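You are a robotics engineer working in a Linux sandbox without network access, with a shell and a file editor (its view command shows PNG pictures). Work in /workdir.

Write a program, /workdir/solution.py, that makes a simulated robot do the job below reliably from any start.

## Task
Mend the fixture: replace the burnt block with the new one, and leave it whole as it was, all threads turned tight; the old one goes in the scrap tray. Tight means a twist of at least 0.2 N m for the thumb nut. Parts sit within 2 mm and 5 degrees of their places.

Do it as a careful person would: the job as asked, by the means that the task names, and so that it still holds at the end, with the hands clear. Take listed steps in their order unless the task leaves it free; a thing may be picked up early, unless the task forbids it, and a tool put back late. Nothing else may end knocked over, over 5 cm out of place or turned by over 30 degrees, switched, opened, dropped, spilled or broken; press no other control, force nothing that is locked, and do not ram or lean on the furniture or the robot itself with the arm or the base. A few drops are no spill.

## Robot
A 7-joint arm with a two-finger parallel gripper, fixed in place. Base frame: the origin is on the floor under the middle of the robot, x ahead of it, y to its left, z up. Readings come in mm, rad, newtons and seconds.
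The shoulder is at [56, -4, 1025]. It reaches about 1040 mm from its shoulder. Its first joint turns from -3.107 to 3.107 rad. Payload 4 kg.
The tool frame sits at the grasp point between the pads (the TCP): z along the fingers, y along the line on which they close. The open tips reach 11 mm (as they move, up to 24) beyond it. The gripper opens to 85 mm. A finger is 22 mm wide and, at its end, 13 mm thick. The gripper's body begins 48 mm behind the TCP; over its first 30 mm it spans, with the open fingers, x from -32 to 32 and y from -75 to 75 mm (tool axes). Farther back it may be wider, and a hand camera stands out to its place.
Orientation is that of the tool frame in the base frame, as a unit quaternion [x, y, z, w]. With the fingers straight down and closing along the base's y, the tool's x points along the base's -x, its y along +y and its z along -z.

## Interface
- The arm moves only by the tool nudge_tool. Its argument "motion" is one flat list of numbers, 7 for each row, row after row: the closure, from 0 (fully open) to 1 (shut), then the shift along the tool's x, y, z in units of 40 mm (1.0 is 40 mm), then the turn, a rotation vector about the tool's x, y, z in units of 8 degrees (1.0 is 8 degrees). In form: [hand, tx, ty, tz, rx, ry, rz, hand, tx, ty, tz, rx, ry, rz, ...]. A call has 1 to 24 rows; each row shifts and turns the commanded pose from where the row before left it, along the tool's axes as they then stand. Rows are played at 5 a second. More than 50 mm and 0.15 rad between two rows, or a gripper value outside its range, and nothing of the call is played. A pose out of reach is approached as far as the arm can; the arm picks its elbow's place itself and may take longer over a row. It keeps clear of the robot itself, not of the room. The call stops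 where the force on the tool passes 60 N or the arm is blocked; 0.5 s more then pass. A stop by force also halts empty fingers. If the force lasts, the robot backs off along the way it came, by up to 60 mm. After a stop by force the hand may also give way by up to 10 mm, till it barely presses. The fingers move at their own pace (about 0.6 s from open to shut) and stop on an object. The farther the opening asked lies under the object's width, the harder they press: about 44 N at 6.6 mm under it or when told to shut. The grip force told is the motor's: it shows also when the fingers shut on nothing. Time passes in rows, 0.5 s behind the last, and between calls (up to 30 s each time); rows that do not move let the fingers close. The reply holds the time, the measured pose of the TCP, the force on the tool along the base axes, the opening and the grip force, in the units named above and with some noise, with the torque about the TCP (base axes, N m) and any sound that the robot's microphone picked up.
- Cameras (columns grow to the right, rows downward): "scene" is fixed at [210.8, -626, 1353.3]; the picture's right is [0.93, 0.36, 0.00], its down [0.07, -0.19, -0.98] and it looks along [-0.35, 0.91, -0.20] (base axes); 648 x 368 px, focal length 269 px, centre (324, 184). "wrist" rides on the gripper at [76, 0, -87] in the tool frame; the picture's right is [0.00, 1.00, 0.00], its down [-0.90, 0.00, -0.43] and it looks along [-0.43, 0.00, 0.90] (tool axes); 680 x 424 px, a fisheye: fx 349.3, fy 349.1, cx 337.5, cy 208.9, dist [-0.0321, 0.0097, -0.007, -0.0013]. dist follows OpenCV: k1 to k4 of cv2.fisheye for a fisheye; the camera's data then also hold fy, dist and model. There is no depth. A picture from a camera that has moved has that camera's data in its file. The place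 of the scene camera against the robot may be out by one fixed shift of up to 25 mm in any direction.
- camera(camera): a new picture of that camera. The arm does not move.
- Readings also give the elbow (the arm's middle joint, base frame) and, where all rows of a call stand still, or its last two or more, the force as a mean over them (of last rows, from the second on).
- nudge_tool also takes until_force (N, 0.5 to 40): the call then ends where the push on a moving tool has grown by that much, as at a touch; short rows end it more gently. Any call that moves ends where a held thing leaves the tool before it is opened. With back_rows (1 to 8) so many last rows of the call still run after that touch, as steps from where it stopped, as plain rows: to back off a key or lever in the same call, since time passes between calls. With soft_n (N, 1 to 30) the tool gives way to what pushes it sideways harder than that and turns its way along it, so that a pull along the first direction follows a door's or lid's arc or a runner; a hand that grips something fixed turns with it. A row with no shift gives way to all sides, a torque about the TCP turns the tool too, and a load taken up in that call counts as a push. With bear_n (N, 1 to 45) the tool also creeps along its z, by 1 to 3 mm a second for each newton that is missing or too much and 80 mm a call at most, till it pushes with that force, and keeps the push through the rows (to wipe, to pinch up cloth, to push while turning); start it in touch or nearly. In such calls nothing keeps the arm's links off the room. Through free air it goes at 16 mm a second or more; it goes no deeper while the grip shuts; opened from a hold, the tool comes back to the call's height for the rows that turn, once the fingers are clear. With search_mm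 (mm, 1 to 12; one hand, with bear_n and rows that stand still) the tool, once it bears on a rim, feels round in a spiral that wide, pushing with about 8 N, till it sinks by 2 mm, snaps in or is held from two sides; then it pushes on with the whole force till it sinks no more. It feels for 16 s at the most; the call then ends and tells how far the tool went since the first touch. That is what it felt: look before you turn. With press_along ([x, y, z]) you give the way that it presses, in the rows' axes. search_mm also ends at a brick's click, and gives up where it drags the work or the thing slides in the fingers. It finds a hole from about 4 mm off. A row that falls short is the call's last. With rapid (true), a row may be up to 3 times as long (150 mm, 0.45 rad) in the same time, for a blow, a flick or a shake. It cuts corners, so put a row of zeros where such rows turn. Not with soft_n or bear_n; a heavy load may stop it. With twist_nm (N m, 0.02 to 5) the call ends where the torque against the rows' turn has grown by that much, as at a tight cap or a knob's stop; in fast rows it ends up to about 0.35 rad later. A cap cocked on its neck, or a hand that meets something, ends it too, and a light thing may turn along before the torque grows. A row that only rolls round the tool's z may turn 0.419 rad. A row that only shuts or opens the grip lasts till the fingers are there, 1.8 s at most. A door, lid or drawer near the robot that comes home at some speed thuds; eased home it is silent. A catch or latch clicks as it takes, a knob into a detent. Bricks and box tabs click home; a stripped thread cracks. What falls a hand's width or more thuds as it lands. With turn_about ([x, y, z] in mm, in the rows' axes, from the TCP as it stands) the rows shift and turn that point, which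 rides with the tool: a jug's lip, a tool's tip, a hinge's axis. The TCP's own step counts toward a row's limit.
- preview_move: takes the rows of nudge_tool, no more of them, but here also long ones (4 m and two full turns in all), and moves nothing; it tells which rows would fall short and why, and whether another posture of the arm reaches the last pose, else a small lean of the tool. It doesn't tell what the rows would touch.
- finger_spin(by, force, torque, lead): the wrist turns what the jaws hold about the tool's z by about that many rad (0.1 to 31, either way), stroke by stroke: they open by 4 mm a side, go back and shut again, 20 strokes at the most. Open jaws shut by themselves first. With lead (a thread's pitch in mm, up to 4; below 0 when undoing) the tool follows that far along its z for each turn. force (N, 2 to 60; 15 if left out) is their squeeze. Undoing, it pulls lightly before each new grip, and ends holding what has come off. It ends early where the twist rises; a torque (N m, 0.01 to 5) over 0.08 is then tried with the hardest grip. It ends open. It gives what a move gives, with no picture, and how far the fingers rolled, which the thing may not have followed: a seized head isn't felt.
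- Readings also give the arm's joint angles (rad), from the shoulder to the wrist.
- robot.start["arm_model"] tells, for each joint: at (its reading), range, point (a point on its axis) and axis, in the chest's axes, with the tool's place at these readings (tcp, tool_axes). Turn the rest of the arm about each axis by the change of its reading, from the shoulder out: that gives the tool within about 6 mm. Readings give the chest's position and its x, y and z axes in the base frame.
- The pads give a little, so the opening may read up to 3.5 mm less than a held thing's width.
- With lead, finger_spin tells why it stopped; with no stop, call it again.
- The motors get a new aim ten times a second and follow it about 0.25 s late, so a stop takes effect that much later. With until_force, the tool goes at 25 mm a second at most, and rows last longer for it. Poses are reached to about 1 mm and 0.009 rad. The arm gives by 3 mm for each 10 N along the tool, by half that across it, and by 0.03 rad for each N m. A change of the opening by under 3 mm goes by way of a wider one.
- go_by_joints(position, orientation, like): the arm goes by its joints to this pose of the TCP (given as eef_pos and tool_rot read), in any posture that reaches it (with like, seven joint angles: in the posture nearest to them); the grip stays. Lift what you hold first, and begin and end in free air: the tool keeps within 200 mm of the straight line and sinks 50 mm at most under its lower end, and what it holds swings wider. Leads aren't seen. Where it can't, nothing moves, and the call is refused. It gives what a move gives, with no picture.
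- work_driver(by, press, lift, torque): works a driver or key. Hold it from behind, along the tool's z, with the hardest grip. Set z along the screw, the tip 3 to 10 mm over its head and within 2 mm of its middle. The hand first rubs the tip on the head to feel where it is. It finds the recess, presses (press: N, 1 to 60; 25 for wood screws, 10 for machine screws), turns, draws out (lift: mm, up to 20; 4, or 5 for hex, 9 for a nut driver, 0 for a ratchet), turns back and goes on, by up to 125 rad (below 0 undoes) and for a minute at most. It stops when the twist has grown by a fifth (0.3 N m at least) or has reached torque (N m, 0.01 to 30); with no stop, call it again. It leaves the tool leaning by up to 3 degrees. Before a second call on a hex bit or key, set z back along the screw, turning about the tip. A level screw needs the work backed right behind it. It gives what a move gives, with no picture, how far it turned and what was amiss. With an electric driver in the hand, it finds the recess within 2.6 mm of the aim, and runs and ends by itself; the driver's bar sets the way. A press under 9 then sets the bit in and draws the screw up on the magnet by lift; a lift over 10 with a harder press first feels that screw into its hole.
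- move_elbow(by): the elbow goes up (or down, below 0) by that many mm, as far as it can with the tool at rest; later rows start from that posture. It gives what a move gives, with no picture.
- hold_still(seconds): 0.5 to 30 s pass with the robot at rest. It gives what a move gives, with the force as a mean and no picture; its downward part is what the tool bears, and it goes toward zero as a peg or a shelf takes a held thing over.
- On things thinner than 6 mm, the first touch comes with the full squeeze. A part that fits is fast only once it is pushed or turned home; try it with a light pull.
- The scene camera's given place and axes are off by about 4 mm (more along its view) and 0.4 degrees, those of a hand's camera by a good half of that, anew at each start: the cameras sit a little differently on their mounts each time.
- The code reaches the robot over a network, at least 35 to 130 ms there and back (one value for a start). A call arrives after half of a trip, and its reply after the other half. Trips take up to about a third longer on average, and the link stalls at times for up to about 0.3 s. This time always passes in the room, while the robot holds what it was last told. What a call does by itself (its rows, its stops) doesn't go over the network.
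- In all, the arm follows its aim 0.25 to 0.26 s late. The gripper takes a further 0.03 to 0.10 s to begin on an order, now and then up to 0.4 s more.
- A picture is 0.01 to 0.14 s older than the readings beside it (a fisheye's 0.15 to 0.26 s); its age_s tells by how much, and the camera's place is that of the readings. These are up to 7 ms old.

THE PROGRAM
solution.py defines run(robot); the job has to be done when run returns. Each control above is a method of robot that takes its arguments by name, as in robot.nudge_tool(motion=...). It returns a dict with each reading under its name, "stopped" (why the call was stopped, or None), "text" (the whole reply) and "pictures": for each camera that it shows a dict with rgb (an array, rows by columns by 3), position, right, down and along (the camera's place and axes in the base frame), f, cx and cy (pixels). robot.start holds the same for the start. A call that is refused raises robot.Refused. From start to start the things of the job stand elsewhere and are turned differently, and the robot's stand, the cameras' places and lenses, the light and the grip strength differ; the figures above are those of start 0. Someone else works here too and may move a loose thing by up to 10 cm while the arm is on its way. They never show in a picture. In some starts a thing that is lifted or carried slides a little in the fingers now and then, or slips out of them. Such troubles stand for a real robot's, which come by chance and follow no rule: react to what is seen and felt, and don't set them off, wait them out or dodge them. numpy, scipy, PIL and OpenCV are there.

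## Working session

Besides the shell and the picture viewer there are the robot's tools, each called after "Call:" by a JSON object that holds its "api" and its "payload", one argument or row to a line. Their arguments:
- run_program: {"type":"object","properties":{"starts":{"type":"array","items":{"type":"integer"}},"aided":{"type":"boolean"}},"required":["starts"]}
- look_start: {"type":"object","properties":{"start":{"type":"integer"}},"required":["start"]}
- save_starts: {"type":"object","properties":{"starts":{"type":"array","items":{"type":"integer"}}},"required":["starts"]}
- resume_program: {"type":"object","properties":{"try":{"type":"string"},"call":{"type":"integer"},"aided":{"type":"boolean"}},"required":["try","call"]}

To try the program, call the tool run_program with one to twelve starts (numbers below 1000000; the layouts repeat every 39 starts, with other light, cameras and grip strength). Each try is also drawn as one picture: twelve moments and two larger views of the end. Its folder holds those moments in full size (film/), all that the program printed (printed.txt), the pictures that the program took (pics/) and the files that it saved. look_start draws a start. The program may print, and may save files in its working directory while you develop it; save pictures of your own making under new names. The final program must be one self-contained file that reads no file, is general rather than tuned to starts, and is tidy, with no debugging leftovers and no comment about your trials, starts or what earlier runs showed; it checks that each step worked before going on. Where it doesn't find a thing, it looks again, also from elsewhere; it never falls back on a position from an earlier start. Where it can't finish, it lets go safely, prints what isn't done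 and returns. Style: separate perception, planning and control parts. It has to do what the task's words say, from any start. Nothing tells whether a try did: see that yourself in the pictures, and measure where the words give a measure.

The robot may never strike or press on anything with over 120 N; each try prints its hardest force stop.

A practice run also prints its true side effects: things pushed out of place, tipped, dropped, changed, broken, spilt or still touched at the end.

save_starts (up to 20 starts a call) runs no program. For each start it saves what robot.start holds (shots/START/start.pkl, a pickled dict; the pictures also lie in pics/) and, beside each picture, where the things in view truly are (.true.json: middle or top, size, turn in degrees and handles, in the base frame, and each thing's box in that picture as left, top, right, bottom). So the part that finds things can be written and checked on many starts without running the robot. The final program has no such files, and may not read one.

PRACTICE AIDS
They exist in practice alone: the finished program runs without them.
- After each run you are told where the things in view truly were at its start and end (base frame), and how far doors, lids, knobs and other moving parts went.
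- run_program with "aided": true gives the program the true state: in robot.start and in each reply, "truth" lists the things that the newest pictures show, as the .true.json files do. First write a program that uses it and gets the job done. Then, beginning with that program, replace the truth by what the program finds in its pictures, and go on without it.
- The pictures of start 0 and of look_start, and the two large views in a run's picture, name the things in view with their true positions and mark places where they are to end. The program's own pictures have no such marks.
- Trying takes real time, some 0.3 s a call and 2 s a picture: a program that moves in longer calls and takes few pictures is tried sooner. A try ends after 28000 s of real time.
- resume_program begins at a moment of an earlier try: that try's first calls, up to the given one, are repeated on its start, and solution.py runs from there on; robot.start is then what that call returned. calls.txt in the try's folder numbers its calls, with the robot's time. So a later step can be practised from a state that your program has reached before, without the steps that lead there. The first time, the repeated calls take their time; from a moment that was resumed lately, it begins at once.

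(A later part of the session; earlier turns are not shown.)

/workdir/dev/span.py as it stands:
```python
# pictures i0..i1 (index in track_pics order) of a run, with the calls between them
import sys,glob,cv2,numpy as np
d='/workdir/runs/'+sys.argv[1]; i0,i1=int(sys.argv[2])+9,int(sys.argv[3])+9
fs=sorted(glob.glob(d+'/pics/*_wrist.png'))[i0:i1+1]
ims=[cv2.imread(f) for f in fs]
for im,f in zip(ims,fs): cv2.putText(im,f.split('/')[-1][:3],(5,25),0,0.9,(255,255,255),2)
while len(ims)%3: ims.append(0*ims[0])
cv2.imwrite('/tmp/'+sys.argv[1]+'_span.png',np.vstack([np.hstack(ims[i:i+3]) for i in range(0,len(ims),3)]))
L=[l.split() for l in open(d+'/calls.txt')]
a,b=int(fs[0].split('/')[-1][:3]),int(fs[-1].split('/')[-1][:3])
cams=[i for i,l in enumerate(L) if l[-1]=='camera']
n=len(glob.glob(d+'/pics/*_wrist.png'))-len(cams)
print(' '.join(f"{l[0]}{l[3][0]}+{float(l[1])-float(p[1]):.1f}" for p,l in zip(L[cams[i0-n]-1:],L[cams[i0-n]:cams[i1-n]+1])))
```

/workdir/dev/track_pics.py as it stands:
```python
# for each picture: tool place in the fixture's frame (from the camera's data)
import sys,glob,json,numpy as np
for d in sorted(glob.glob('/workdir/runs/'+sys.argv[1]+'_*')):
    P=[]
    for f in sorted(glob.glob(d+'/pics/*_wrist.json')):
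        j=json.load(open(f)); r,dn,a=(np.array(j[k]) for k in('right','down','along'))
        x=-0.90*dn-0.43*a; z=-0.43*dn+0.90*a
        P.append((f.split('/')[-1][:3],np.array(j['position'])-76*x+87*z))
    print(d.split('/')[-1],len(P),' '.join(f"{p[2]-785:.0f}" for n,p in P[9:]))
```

View /tmp/065_start242105_span.png

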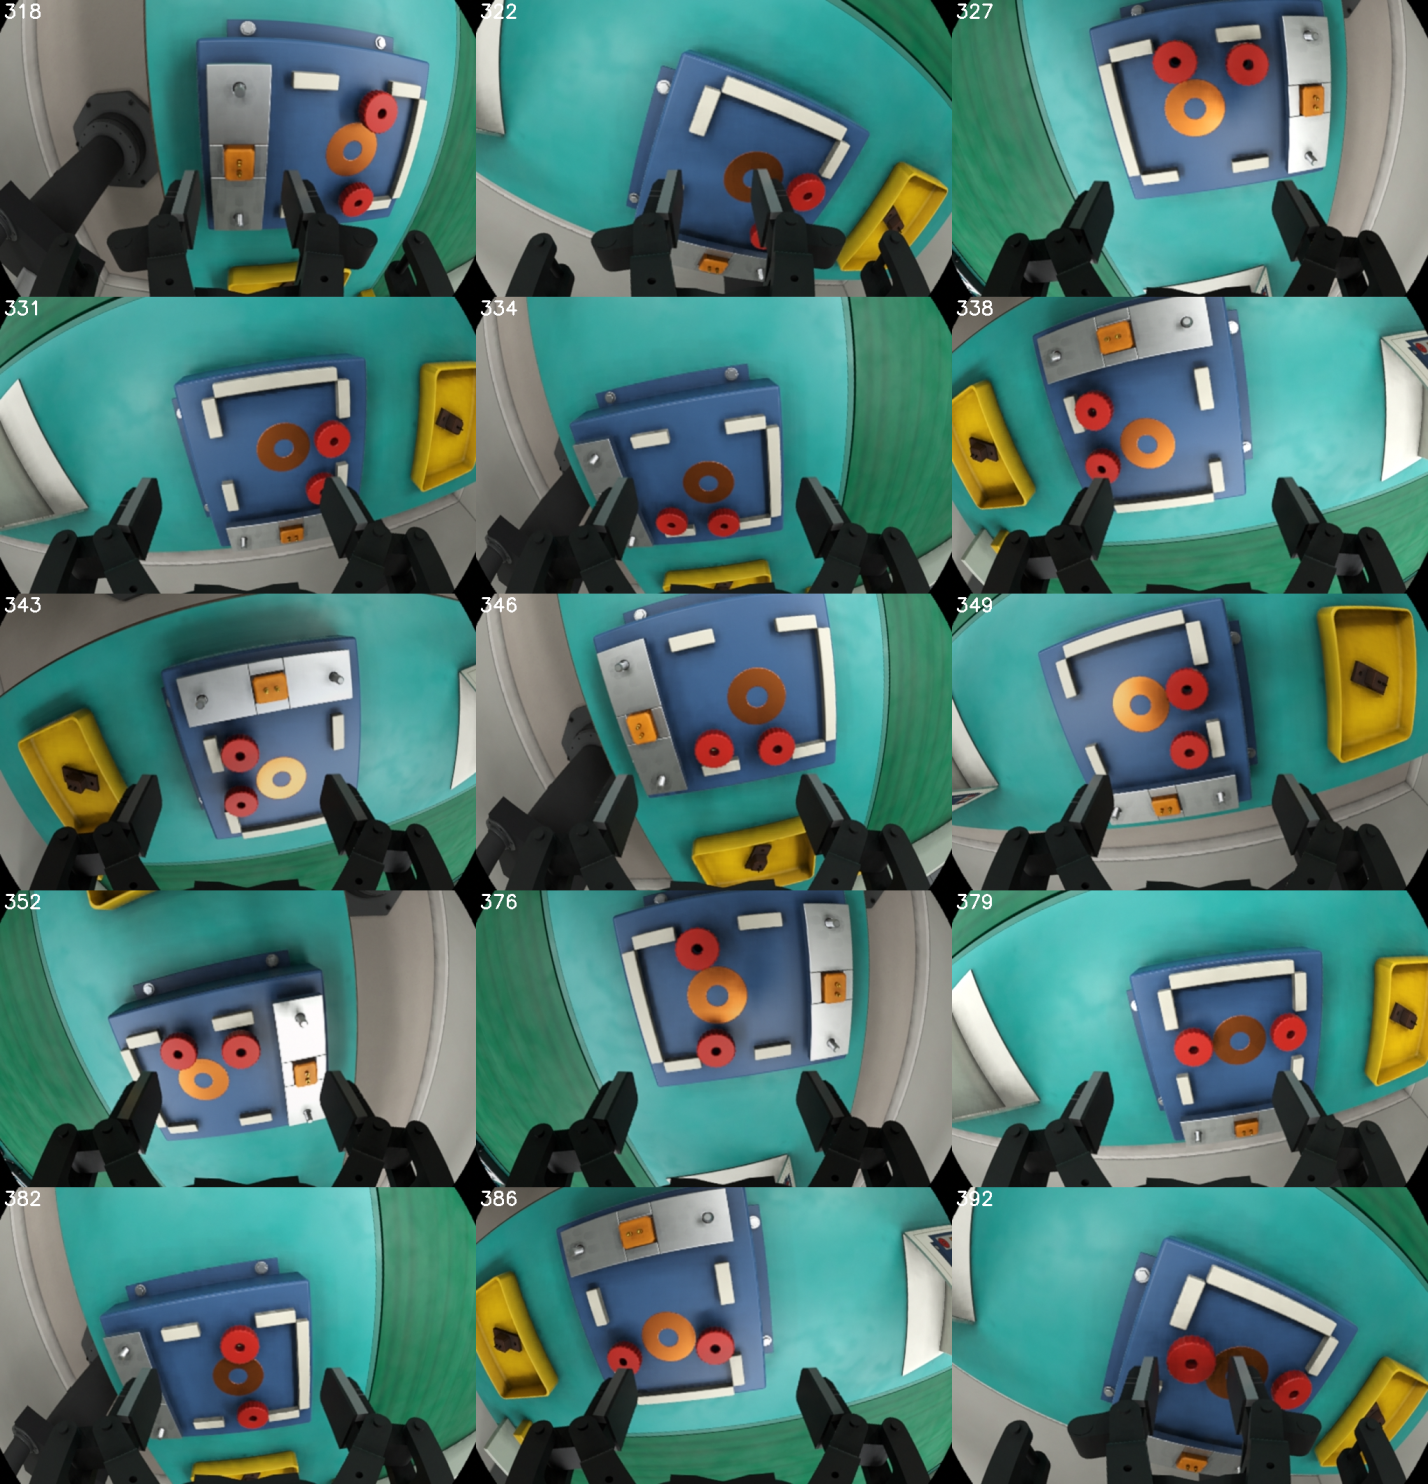

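View /tmp/065_start936226_span.png

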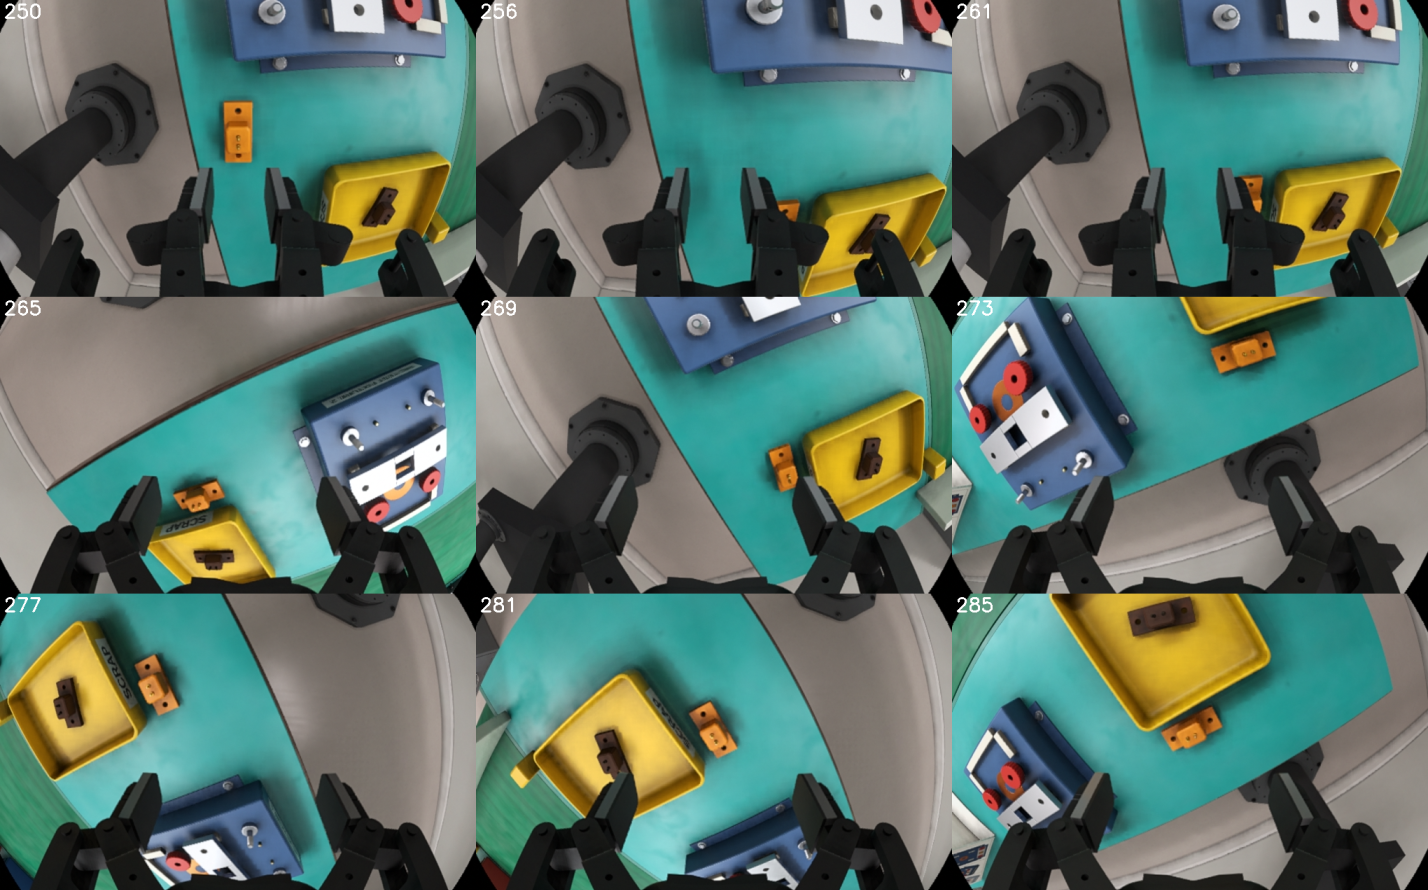

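Call:
{"api": "run_program", "payload": {
  "starts": [48833,74681,37306,176542,18288,54076,945839,961825,726772,974452,540762,530854]
}}

```text
start 48833: the program ran to its end; ended at 928 s after 541 calls; force stops 0; side effects: none; picture: runs/066_start48833/film.png
truly, at the start (base frame, mm): new block middle [448.0, 596.0, 763.0], turned -71.0 degrees; clamp plate middle [278.0, 603.0, 795.0], turned -45.0 degrees; thumb nut middle [245.0, 636.0, 807.0], turned -45.0 degrees; thumb nut middle [310.0, 571.0, 807.0], turned -45.0 degrees; burnt block middle [278.0, 603.0, 798.0], turned -45.0 degrees; scrap tray top [568.0, 490.0, 754.0], turned -61.0 degrees
truly, at the end (base frame, mm): new block middle [278.0, 603.0, 798.0], turned -45.0 degrees; clamp plate middle [278.0, 603.0, 795.0], turned -45.0 degrees; thumb nut middle [245.0, 636.0, 807.0], turned 34.0 degrees; thumb nut middle [310.0, 571.0, 807.0], turned 167.0 degrees; burnt block middle [567.0, 489.0, 767.0], turned -71.0 degrees; scrap tray top [568.0, 490.0, 754.0], turned -61.0 degrees; scrap tray middle [568.0, 490.0, 765.0], turned -61.0 degrees
The fixture is mended.

start 74681: the program ran to its end; ended at 787 s after 504 calls; force stops 0; side effects: none; picture: runs/066_start74681/film.png
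truly, at the start (base frame, mm): new block middle [439.0, 417.0, 763.0], turned -139.0 degrees; clamp plate middle [278.0, 462.0, 795.0], turned -45.0 degrees; thumb nut middle [245.0, 494.0, 807.0], turned -45.0 degrees; thumb nut middle [310.0, 429.0, 807.0], turned -45.0 degrees; burnt block middle [278.0, 462.0, 798.0], turned -45.0 degrees; scrap tray top [559.0, 300.0, 754.0], turned -16.0 degrees; scrap tray middle [559.0, 300.0, 765.0], turned -16.0 degrees
truly, at the end (base frame, mm): new block middle [278.0, 462.0, 798.0], turned -45.0 degrees; clamp plate middle [278.0, 461.0, 795.0], turned -45.0 degrees; thumb nut middle [245.0, 494.0, 807.0], turned 39.0 degrees; thumb nut middle [310.0, 429.0, 807.0], turned -171.0 degrees; burnt block middle [557.0, 300.0, 767.0], turned -79.0 degrees; scrap tray top [559.0, 300.0, 754.0], turned -16.0 degrees; scrap tray middle [559.0, 300.0, 765.0], turned -16.0 degrees; leaflet middle [70.0, 788.0, 883.0], turned -32.0 degrees
The fixture is mended.

start 37306: the program ran to its end; ended at 809 s after 466 calls; force stops 0; side effects: none; picture: runs/066_start37306/film.png
truly, at the start (base frame, mm): new block middle [345.0, 552.0, 763.0], turned -151.0 degrees; clamp plate middle [207.0, 603.0, 795.0], turned -45.0 degrees; thumb nut middle [175.0, 636.0, 807.0], turned -45.0 degrees; thumb nut middle [240.0, 571.0, 807.0], turned -45.0 degrees; burnt block middle [207.0, 603.0, 798.0], turned -45.0 degrees; scrap tray top [479.0, 450.0, 754.0], turned -29.0 degrees
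truly, at the end (base frame, mm): new block middle [207.0, 603.0, 798.0], turned 136.0 degrees; clamp plate middle [207.0, 603.0, 795.0], turned -45.0 degrees; thumb nut middle [175.0, 636.0, 807.0], turned -168.0 degrees; thumb nut middle [240.0, 571.0, 807.0], turned 174.0 degrees; burnt block middle [478.0, 453.0, 767.0], turned -73.0 degrees; scrap tray top [479.0, 450.0, 754.0], turned -29.0 degrees; scrap tray middle [479.0, 450.0, 765.0], turned -29.0 degrees
The fixture is mended.

start 176542: the program ran to its end; ended at 758 s after 439 calls; force stops 0; side effects: none; picture: runs/066_start176542/film.png
truly, at the start (base frame, mm): new block middle [473.0, 544.0, 763.0], turned -155.0 degrees; clamp plate middle [278.0, 532.0, 795.0], turned -45.0 degrees; thumb nut middle [245.0, 565.0, 807.0], turned -45.0 degrees; thumb nut middle [310.0, 500.0, 807.0], turned -45.0 degrees; burnt block middle [278.0, 532.0, 798.0], turned -45.0 degrees; scrap tray top [511.0, 412.0, 754.0], turned -56.0 degrees
truly, at the end (base frame, mm): new block middle [278.0, 532.0, 798.0], turned 135.0 degrees; clamp plate middle [278.0, 532.0, 795.0], turned -45.0 degrees; thumb nut middle [245.0, 565.0, 807.0], turned 32.0 degrees; thumb nut middle [310.0, 500.0, 807.0], turned 172.0 degrees; burnt block middle [510.0, 411.0, 767.0], turned -70.0 degrees; scrap tray top [511.0, 412.0, 754.0], turned -56.0 degrees; scrap tray middle [511.0, 412.0, 765.0], turned -56.0 degrees
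The fixture is mended.

start 18288: the program ran to its end; ended at 813 s after 487 calls; force stops 0; side effects: none; picture: runs/066_start18288/film.png
truly, at the start (base frame, mm): new block middle [248.0, 480.0, 763.0], turned 94.0 degrees; clamp plate middle [136.0, 603.0, 795.0], turned -45.0 degrees; thumb nut middle [104.0, 636.0, 807.0], turned -45.0 degrees; thumb nut middle [169.0, 571.0, 807.0], turned -45.0 degrees; burnt block middle [136.0, 603.0, 798.0], turned -45.0 degrees; scrap tray top [354.0, 545.0, 754.0], turned -48.0 degrees; scrap tray middle [354.0, 545.0, 765.0], turned -48.0 degrees
truly, at the end (base frame, mm): new block middle [137.0, 603.0, 798.0], turned 135.0 degrees; clamp plate middle [136.0, 603.0, 795.0], turned -45.0 degrees; thumb nut middle [104.0, 636.0, 807.0], turned -170.0 degrees; thumb nut middle [169.0, 571.0, 807.0], turned -179.0 degrees; burnt block middle [352.0, 546.0, 767.0], turned -67.0 degrees; scrap tray top [354.0, 545.0, 754.0], turned -48.0 degrees; scrap tray middle [354.0, 545.0, 765.0], turned -48.0 degrees
The fixture is mended.

start 54076: the program ran to its end; ended at 774 s after 434 calls; force stops 0; side effects: none; picture: runs/066_start54076/film.png
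truly, at the start (base frame, mm): new block middle [345.0, 552.0, 763.0], turned -151.0 degrees; clamp plate middle [207.0, 603.0, 795.0], turned -45.0 degrees; thumb nut middle [175.0, 636.0, 807.0], turned -45.0 degrees; thumb nut middle [240.0, 571.0, 807.0], turned -45.0 degrees; burnt block middle [207.0, 603.0, 798.0], turned -45.0 degrees; scrap tray top [479.0, 450.0, 754.0], turned -29.0 degrees
truly, at the end (base frame, mm): new block middle [207.0, 603.0, 798.0], turned 135.0 degrees; clamp plate middle [208.0, 603.0, 795.0], turned -45.0 degrees; thumb nut middle [175.0, 636.0, 807.0], turned 173.0 degrees; thumb nut middle [240.0, 571.0, 807.0], turned 168.0 degrees; burnt block middle [479.0, 450.0, 767.0], turned -74.0 degrees; scrap tray top [479.0, 450.0, 754.0], turned -29.0 degrees; scrap tray middle [479.0, 450.0, 765.0], turned -29.0 degrees
The fixture is mended.

start 945839: the program ran to its end; ended at 826 s after 480 calls; force stops 0; side effects: none; picture: runs/066_start945839/film.png
truly, at the start (base frame, mm): new block middle [413.0, 580.0, 763.0], turned -36.0 degrees; clamp plate middle [243.0, 639.0, 795.0], turned -45.0 degrees; thumb nut middle [210.0, 671.0, 807.0], turned -45.0 degrees; thumb nut middle [275.0, 606.0, 807.0], turned -45.0 degrees; burnt block middle [243.0, 639.0, 798.0], turned -45.0 degrees; scrap tray top [486.0, 464.0, 754.0], turned -42.0 degrees; scrap tray middle [486.0, 464.0, 765.0], turned -42.0 degrees
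truly, at the end (base frame, mm): new block middle [242.0, 638.0, 798.0], turned -45.0 degrees; clamp plate middle [243.0, 638.0, 795.0], turned -45.0 degrees; thumb nut middle [210.0, 671.0, 807.0], turned -163.0 degrees; thumb nut middle [275.0, 606.0, 807.0], turned 169.0 degrees; burnt block middle [486.0, 464.0, 767.0], turned -71.0 degrees; scrap tray top [486.0, 464.0, 754.0], turned -42.0 degrees; scrap tray middle [486.0, 464.0, 765.0], turned -42.0 degrees
The fixture is mended.

start 961825: the program ran to its end; ended at 726 s after 414 calls; force stops 0; side effects: none; picture: runs/066_start961825/film.png
truly, at the start (base frame, mm): new block middle [437.0, 519.0, 763.0], turned 58.0 degrees; clamp plate middle [243.0, 568.0, 795.0], turned -45.0 degrees; thumb nut middle [210.0, 600.0, 807.0], turned -45.0 degrees; thumb nut middle [275.0, 535.0, 807.0], turned -45.0 degrees; burnt block middle [243.0, 568.0, 798.0], turned -45.0 degrees; scrap tray top [497.0, 381.0, 754.0], turned -42.0 degrees
truly, at the end (base frame, mm): new block middle [243.0, 568.0, 798.0], turned 135.0 degrees; clamp plate middle [243.0, 567.0, 795.0], turned -45.0 degrees; thumb nut middle [210.0, 600.0, 807.0], turned -176.0 degrees; thumb nut middle [275.0, 535.0, 807.0], turned 168.0 degrees; burnt block middle [498.0, 380.0, 767.0], turned -76.0 degrees; scrap tray top [497.0, 381.0, 754.0], turned -42.0 degrees; scrap tray middle [497.0, 381.0, 765.0], turned -42.0 degrees
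The fixture is mended.

start 726772: the program ran to its end; ended at 889 s after 497 calls; force stops 0; side effects: none; picture: runs/066_start726772/film.png
truly, at the start (base frame, mm): new block middle [437.0, 519.0, 763.0], turned 58.0 degrees; clamp plate middle [243.0, 568.0, 795.0], turned -45.0 degrees; thumb nut middle [210.0, 600.0, 807.0], turned -45.0 degrees; thumb nut middle [275.0, 535.0, 807.0], turned -45.0 degrees; burnt block middle [243.0, 568.0, 798.0], turned -45.0 degrees; scrap tray top [497.0, 381.0, 754.0], turned -42.0 degrees; scrap tray middle [497.0, 381.0, 765.0], turned -42.0 degrees
truly, at the end (base frame, mm): new block middle [243.0, 568.0, 798.0], turned 135.0 degrees; clamp plate middle [243.0, 567.0, 795.0], turned -45.0 degrees; thumb nut middle [210.0, 600.0, 807.0], turned -173.0 degrees; thumb nut middle [275.0, 535.0, 807.0], turned 169.0 degrees; burnt block middle [494.0, 384.0, 767.0], turned -76.0 degrees; scrap tray middle [497.0, 381.0, 765.0], turned -42.0 degrees
The fixture is mended.

start 974452: the program ran to its end; ended at 752 s after 430 calls; force stops 0; side effects: none; picture: runs/066_start974452/film.png
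truly, at the start (base frame, mm): new block middle [274.0, 518.0, 763.0], turned 110.0 degrees; clamp plate middle [101.0, 568.0, 795.0], turned -45.0 degrees; thumb nut middle [69.0, 600.0, 807.0], turned -45.0 degrees; thumb nut middle [134.0, 535.0, 807.0], turned -45.0 degrees; burnt block middle [101.0, 568.0, 798.0], turned -45.0 degrees; scrap tray top [353.0, 364.0, 754.0], turned -36.0 degrees; scrap tray middle [353.0, 364.0, 765.0], turned -36.0 degrees
truly, at the end (base frame, mm): new block middle [101.0, 568.0, 798.0], turned 135.0 degrees; clamp plate middle [101.0, 567.0, 795.0], turned -45.0 degrees; thumb nut middle [69.0, 600.0, 807.0], turned -177.0 degrees; thumb nut middle [134.0, 535.0, 807.0], turned 177.0 degrees; burnt block middle [354.0, 367.0, 767.0], turned -79.0 degrees; scrap tray top [353.0, 364.0, 754.0], turned -36.0 degrees; scrap tray middle [353.0, 364.0, 765.0], turned -36.0 degrees; leaflet middle [-120.0, 923.0, 883.0], turned -33.0 degrees
The fixture is mended.

start 540762: the program ran to its end; ended at 863 s after 503 calls; force stops 0; side effects: none; picture: runs/066_start540762/film.png
truly, at the start (base frame, mm): new block middle [296.0, 445.0, 763.0], turned 22.0 degrees; clamp plate middle [207.0, 532.0, 795.0], turned -45.0 degrees; thumb nut middle [175.0, 565.0, 807.0], turned -45.0 degrees; thumb nut middle [240.0, 500.0, 807.0], turned -45.0 degrees; burnt block middle [207.0, 532.0, 798.0], turned -45.0 degrees; scrap tray top [464.0, 427.0, 754.0], turned -45.0 degrees
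truly, at the end (base frame, mm): new block middle [207.0, 532.0, 798.0], turned -45.0 degrees; clamp plate middle [207.0, 532.0, 795.0], turned -45.0 degrees; thumb nut middle [175.0, 565.0, 807.0], turned 40.0 degrees; thumb nut middle [240.0, 500.0, 807.0], turned -176.0 degrees; burnt block middle [464.0, 430.0, 767.0], turned -73.0 degrees; scrap tray top [464.0, 427.0, 754.0], turned -45.0 degrees; scrap tray middle [464.0, 427.0, 765.0], turned -45.0 degrees
The fixture is mended.

start 530854: the program ran to its end; ended at 756 s after 466 calls; force stops 0; side effects: none; picture: runs/066_start530854/film.png
truly, at the start (base frame, mm): new block middle [354.0, 332.0, 763.0], turned 124.0 degrees; clamp plate middle [278.0, 462.0, 795.0], turned -45.0 degrees; thumb nut middle [245.0, 494.0, 807.0], turned -45.0 degrees; thumb nut middle [310.0, 429.0, 807.0], turned -45.0 degrees; burnt block middle [278.0, 462.0, 798.0], turned -45.0 degrees; scrap tray top [494.0, 357.0, 754.0], turned 125.0 degrees; scrap tray middle [494.0, 357.0, 765.0], turned 125.0 degrees
truly, at the end (base frame, mm): new block middle [278.0, 462.0, 798.0], turned 135.0 degrees; clamp plate middle [277.0, 462.0, 795.0], turned -45.0 degrees; thumb nut middle [245.0, 494.0, 807.0], turned 39.0 degrees; thumb nut middle [310.0, 429.0, 807.0], turned -172.0 degrees; burnt block middle [496.0, 357.0, 767.0], turned -70.0 degrees; scrap tray top [494.0, 357.0, 754.0], turned 125.0 degrees; scrap tray middle [494.0, 357.0, 765.0], turned 125.0 degrees
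The fixture is mended.
```

```bash
cd /workdir; python3 dev/track_pics.py 066; cat dev/strokes.py; for r in 064 065 066; do python3 dev/strokes.py $r; done; md5sum solution.py runs/06[0456]_*/solution.py | cut -c1-8 | sort | uniq -c; grep -nE "note\(|# dev|open\(|pickle|truth" solution.py; python3 -m pyflakes solution.py 2>&1 | head
```

```text
066_start176542 51 90 43 28 59 43 27 60 60 44 43 27 60 58 56 102 17 1 94 59 21 49 31 60 59 45 56 32 25 59 60 47 65 47 59 60 47 65 47 59 118 100 100
066_start18288 53 95 42 27 59 44 27 58 61 43 43 27 59 60 55 101 17 -0 94 61 20 48 35 31 59 60 44 56 32 24 59 58 46 65 52 46 59 59 46 66 46 59 120 103 98
066_start37306 50 93 43 27 60 45 28 60 61 44 42 26 59 59 56 105 16 -0 94 59 20 47 31 59 59 46 56 25 59 61 46 64 47 59 61 47 64 47 59 118 101 98
066_start48833 61 94 43 27 58 43 27 60 59 43 43 26 58 60 55 101 18 1 95 58 20 49 36 31 60 59 44 56 32 24 59 60 46 62 46 59 64 81 84 84 84 84 84 85 82 47 66 52 46 59 119 99 102
066_start530854 50 92 43 28 60 45 29 59 60 44 43 27 59 60 55 100 16 0 96 58 21 49 31 59 60 45 55 25 60 58 47 64 47 59 60 48 64 48 58 119 100 98
066_start54076 51 92 43 27 59 43 27 59 61 43 43 27 60 58 56 103 16 1 94 62 20 48 31 59 60 45 57 34 25 59 60 47 64 46 59 59 47 66 47 60 119 100 101
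066_start540762 60 92 43 28 59 44 27 60 59 43 42 28 59 60 55 103 16 0 95 57 21 48 36 31 60 58 45 56 32 24 61 60 47 66 48 59 59 85 83 84 85 83 85 86 83 48 63 46 59 121 99 100
066_start726772 52 87 45 28 60 44 28 59 59 43 43 27 60 59 55 104 16 3 93 58 21 47 30 59 59 44 55 32 23 58 61 47 64 47 59 57 47 63 53 47 59 124 96 100
066_start74681 52 88 44 28 59 46 28 59 61 43 43 27 59 60 56 99 17 1 94 60 20 48 36 31 59 59 45 56 33 25 60 58 47 65 47 59 62 46 68 47 60 119 101 100
066_start945839 50 90 44 28 58 44 28 59 61 44 43 27 61 59 56 103 16 0 93 60 20 48 31 59 59 45 56 25 59 60 47 65 47 59 62 47 65 48 59 119 101 100
066_start961825 51 93 45 28 60 43 28 60 59 45 43 27 60 59 56 101 16 0 95 61 20 48 31 59 60 45 58 33 25 60 60 47 65 47 59 61 46 65 47 60 120 98 100
066_start974452 51 88 44 28 60 43 26 60 59 43 43 27 59 60 56 102 16 -1 94 60 21 49 31 59 60 44 56 33 25 59 61 45 65 47 59 59 47 64 46 59 119 101 99
import sys,glob
for d in sorted(glob.glob(f'/workdir/runs/{sys.argv[1]}_*')):
    L=[l.split() for l in open(d+'/calls.txt')]
    t=[float(l[1]) for l in L]; dt=[t[0]]+[b-a for a,b in zip(t,t[1:])]
    segs=[[]]
    for l,x in zip(L,dt):
        if l[3]=='camera': segs.append([])
        elif l[3]=='nudge_tool': segs[-1].append(x)
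    long=[sum(x>3.95 for x in s) for s in segs if len(s)>22]
    print(d.split('/')[-1].ljust(18),'pics',len(segs)-1,'long calls per screwing phase',long)
064_start117992    pics 49 long calls per screwing phase [18, 18, 16, 20]
064_start128613    pics 60 long calls per screwing phase [18, 18, 17, 20]
064_start14919     pics 49 long calls per screwing phase [18, 17, 16, 20]
064_start40314     pics 50 long calls per screwing phase [18, 17, 17, 22]
064_start496506    pics 50 long calls per screwing phase [18, 18, 16, 20]
064_start530913    pics 50 long calls per screwing phase [18, 18, 16, 20]
064_start539186    pics 50 long calls per screwing phase [18, 18, 16, 20]
064_start588272    pics 51 long calls per screwing phase [18, 17, 16, 20]
064_start598132    pics 52 long calls per screwing phase [18, 17, 16, 20]
064_start7139      pics 49 long calls per screwing phase [18, 18, 16, 19]
064_start771047    pics 50 long calls per screwing phase [18, 18, 16, 20]
064_start87413     pics 49 long calls per screwing phase [18, 17, 16, 19]
065_start213253    pics 49 long calls per screwing phase [18, 17, 16, 20]
065_start242105    pics 63 long calls per screwing phase [18, 18, 16, 20]
065_start403653    pics 50 long calls per screwing phase [18, 17, 16, 20]
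065_start443956    pics 51 long calls per screwing phase [18, 17, 16, 20]
065_start448951    pics 50 long calls per screwing phase [18, 18, 17, 20]
065_start582112    pics 52 long calls per screwing phase [18, 18, 16, 20]
065_start597725    pics 52 long calls per screwing phase [18, 18, 16, 20]
065_start711961    pics 51 long calls per screwing phase [18, 17, 16, 22]
065_start736657    pics 50 long calls per screwing phase [18, 18, 17, 20]
065_start919848    pics 49 long calls per screwing phase [18, 18, 16, 18]
065_start936226    pics 62 long calls per screwing phase [18, 18, 16, 20]
065_start997543    pics 50 long calls per screwing phase [18, 18, 16, 20]
066_start176542    pics 50 long calls per screwing phase [18, 17, 17, 19]
066_start18288     pics 52 long calls per screwing phase [18, 18, 17, 19]
066_start37306     pics 49 long calls per screwing phase [18, 18, 16, 19]
066_start48833     pics 60 long calls per screwing phase [18, 17, 17, 20]
066_start530854    pics 49 long calls per screwing phase [18, 17, 16, 20]
066_start54076     pics 50 long calls per screwing phase [18, 18, 16, 20]
066_start540762    pics 59 long calls per screwing phase [18, 17, 16, 21]
066_start726772    pics 51 long calls per screwing phase [18, 18, 17, 20]
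066_start74681     pics 51 long calls per screwing phase [18, 17, 16, 20]
066_start945839    pics 49 long calls per screwing phase [18, 18, 16, 20]
066_start961825    pics 50 long calls per screwing phase [18, 18, 17, 20]
066_start974452    pics 50 long calls per screwing phase [18, 18, 16, 20]
     49 67faca7b
python3.13: No module named pyflakes
```

```bash
cd /workdir; python3 dev/span.py 066_start48833 34 39; python3 dev/span.py 066_start540762 34 39; python3 - <<'EOF'
import cv2,numpy as np
cv2.imwrite('/tmp/two.png',cv2.resize(np.vstack([cv2.imread(f'/tmp/066_start{n}_span.png') for n in ('48833','540762')]),None,fx=.7,fy=.7,interpolation=cv2.INTER_AREA))
EOF
```

```text
322c+0.1 323n+2.9 324n+0.9 325n+1.0 326n+1.0 327n+1.6 328n+1.0 329n+1.0 330n+4.9 331n+5.9 332n+1.0 333n+1.0 334n+1.0 335n+5.0 336n+6.0 337n+1.0 338n+1.0 339n+1.0 340n+4.8 341n+5.8 342n+1.0 343n+1.0 344n+4.9 345n+5.9 346n+1.0 347n+1.0 348n+4.8 349n+5.4 350n+1.0 351n+1.0 352n+1.0 353n+1.0 354n+4.7 355n+5.5 356n+0.9 357n+1.0 358n+4.8 359n+5.4 360n+1.0 361n+4.8 362n+6.2 363n+1.0 364n+1.0 365n+1.7 366n+1.2 367n+1.0 368n+1.4 369n+1.3 370n+4.3 371h+1.1 372c+0.1 373n+2.1 374n+2.7 375h+1.1 376c+0.0 377n+0.9 378n+2.2 379h+1.1 380c+0.1 381n+2.6 382h+1.1 383c+0.1 384n+2.4 385h+1.1 386h+1.1 387c+0.0
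299c+0.1 300n+2.5 301n+1.6 302n+1.0 303n+4.5 304n+5.8 305n+1.0 306n+1.8 307n+4.5 308n+6.7 309n+1.0 310n+1.0 311n+1.0 312n+1.0 313n+4.4 314n+5.9 315n+1.0 316n+4.3 317n+4.9 318n+1.0 319n+1.0 320n+1.0 321n+4.4 322n+4.9 323n+1.0 324n+1.0 325n+4.4 326n+5.4 327n+1.0 328n+1.0 329n+4.5 330n+4.9 331n+1.0 332n+1.0 333n+1.0 334n+1.0 335n+4.3 336n+5.0 337n+1.0 338n+1.0 339n+1.0 340n+1.0 341n+1.0 342n+1.0 343n+1.0 344n+1.3 345n+3.3 346h+1.1 347h+1.1 348c+0.1 349n+1.4 350n+2.6 351h+1.1 352c+0.0 353n+2.1 354h+1.1 355h+1.0 356c+0.1 357n+1.9 358h+1.1 359c+0.1 360n+2.4 361h+1.1 362h+1.1 363c+0.1
```

View /tmp/two.png

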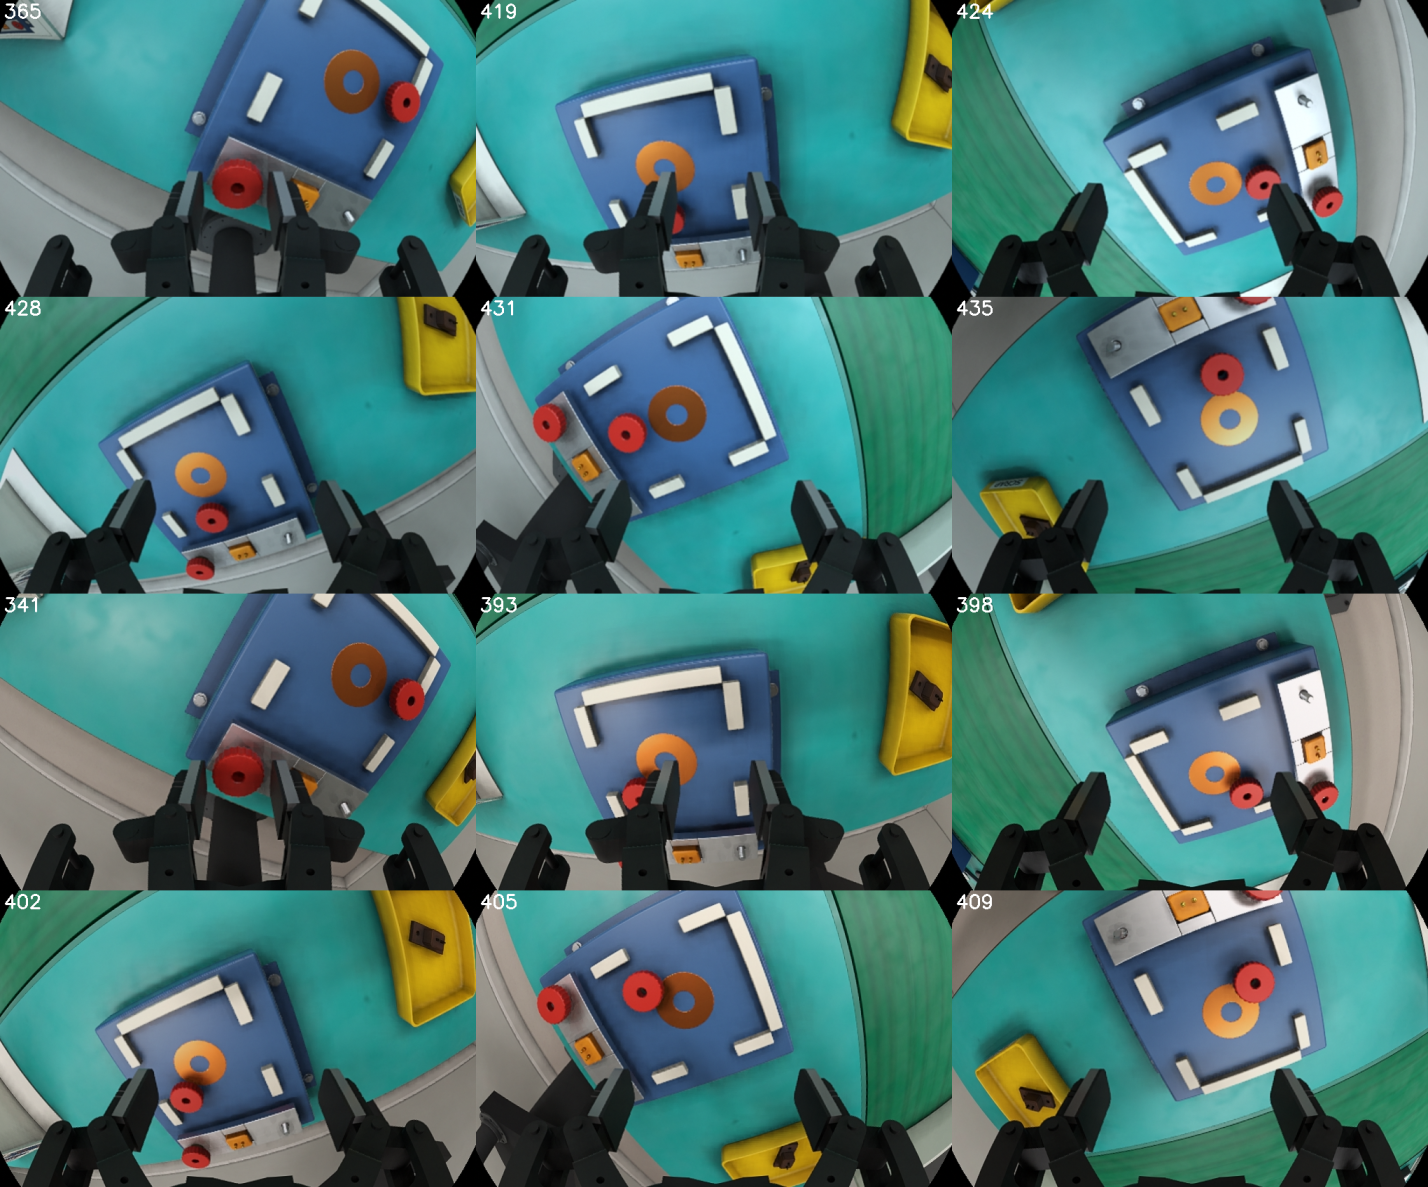

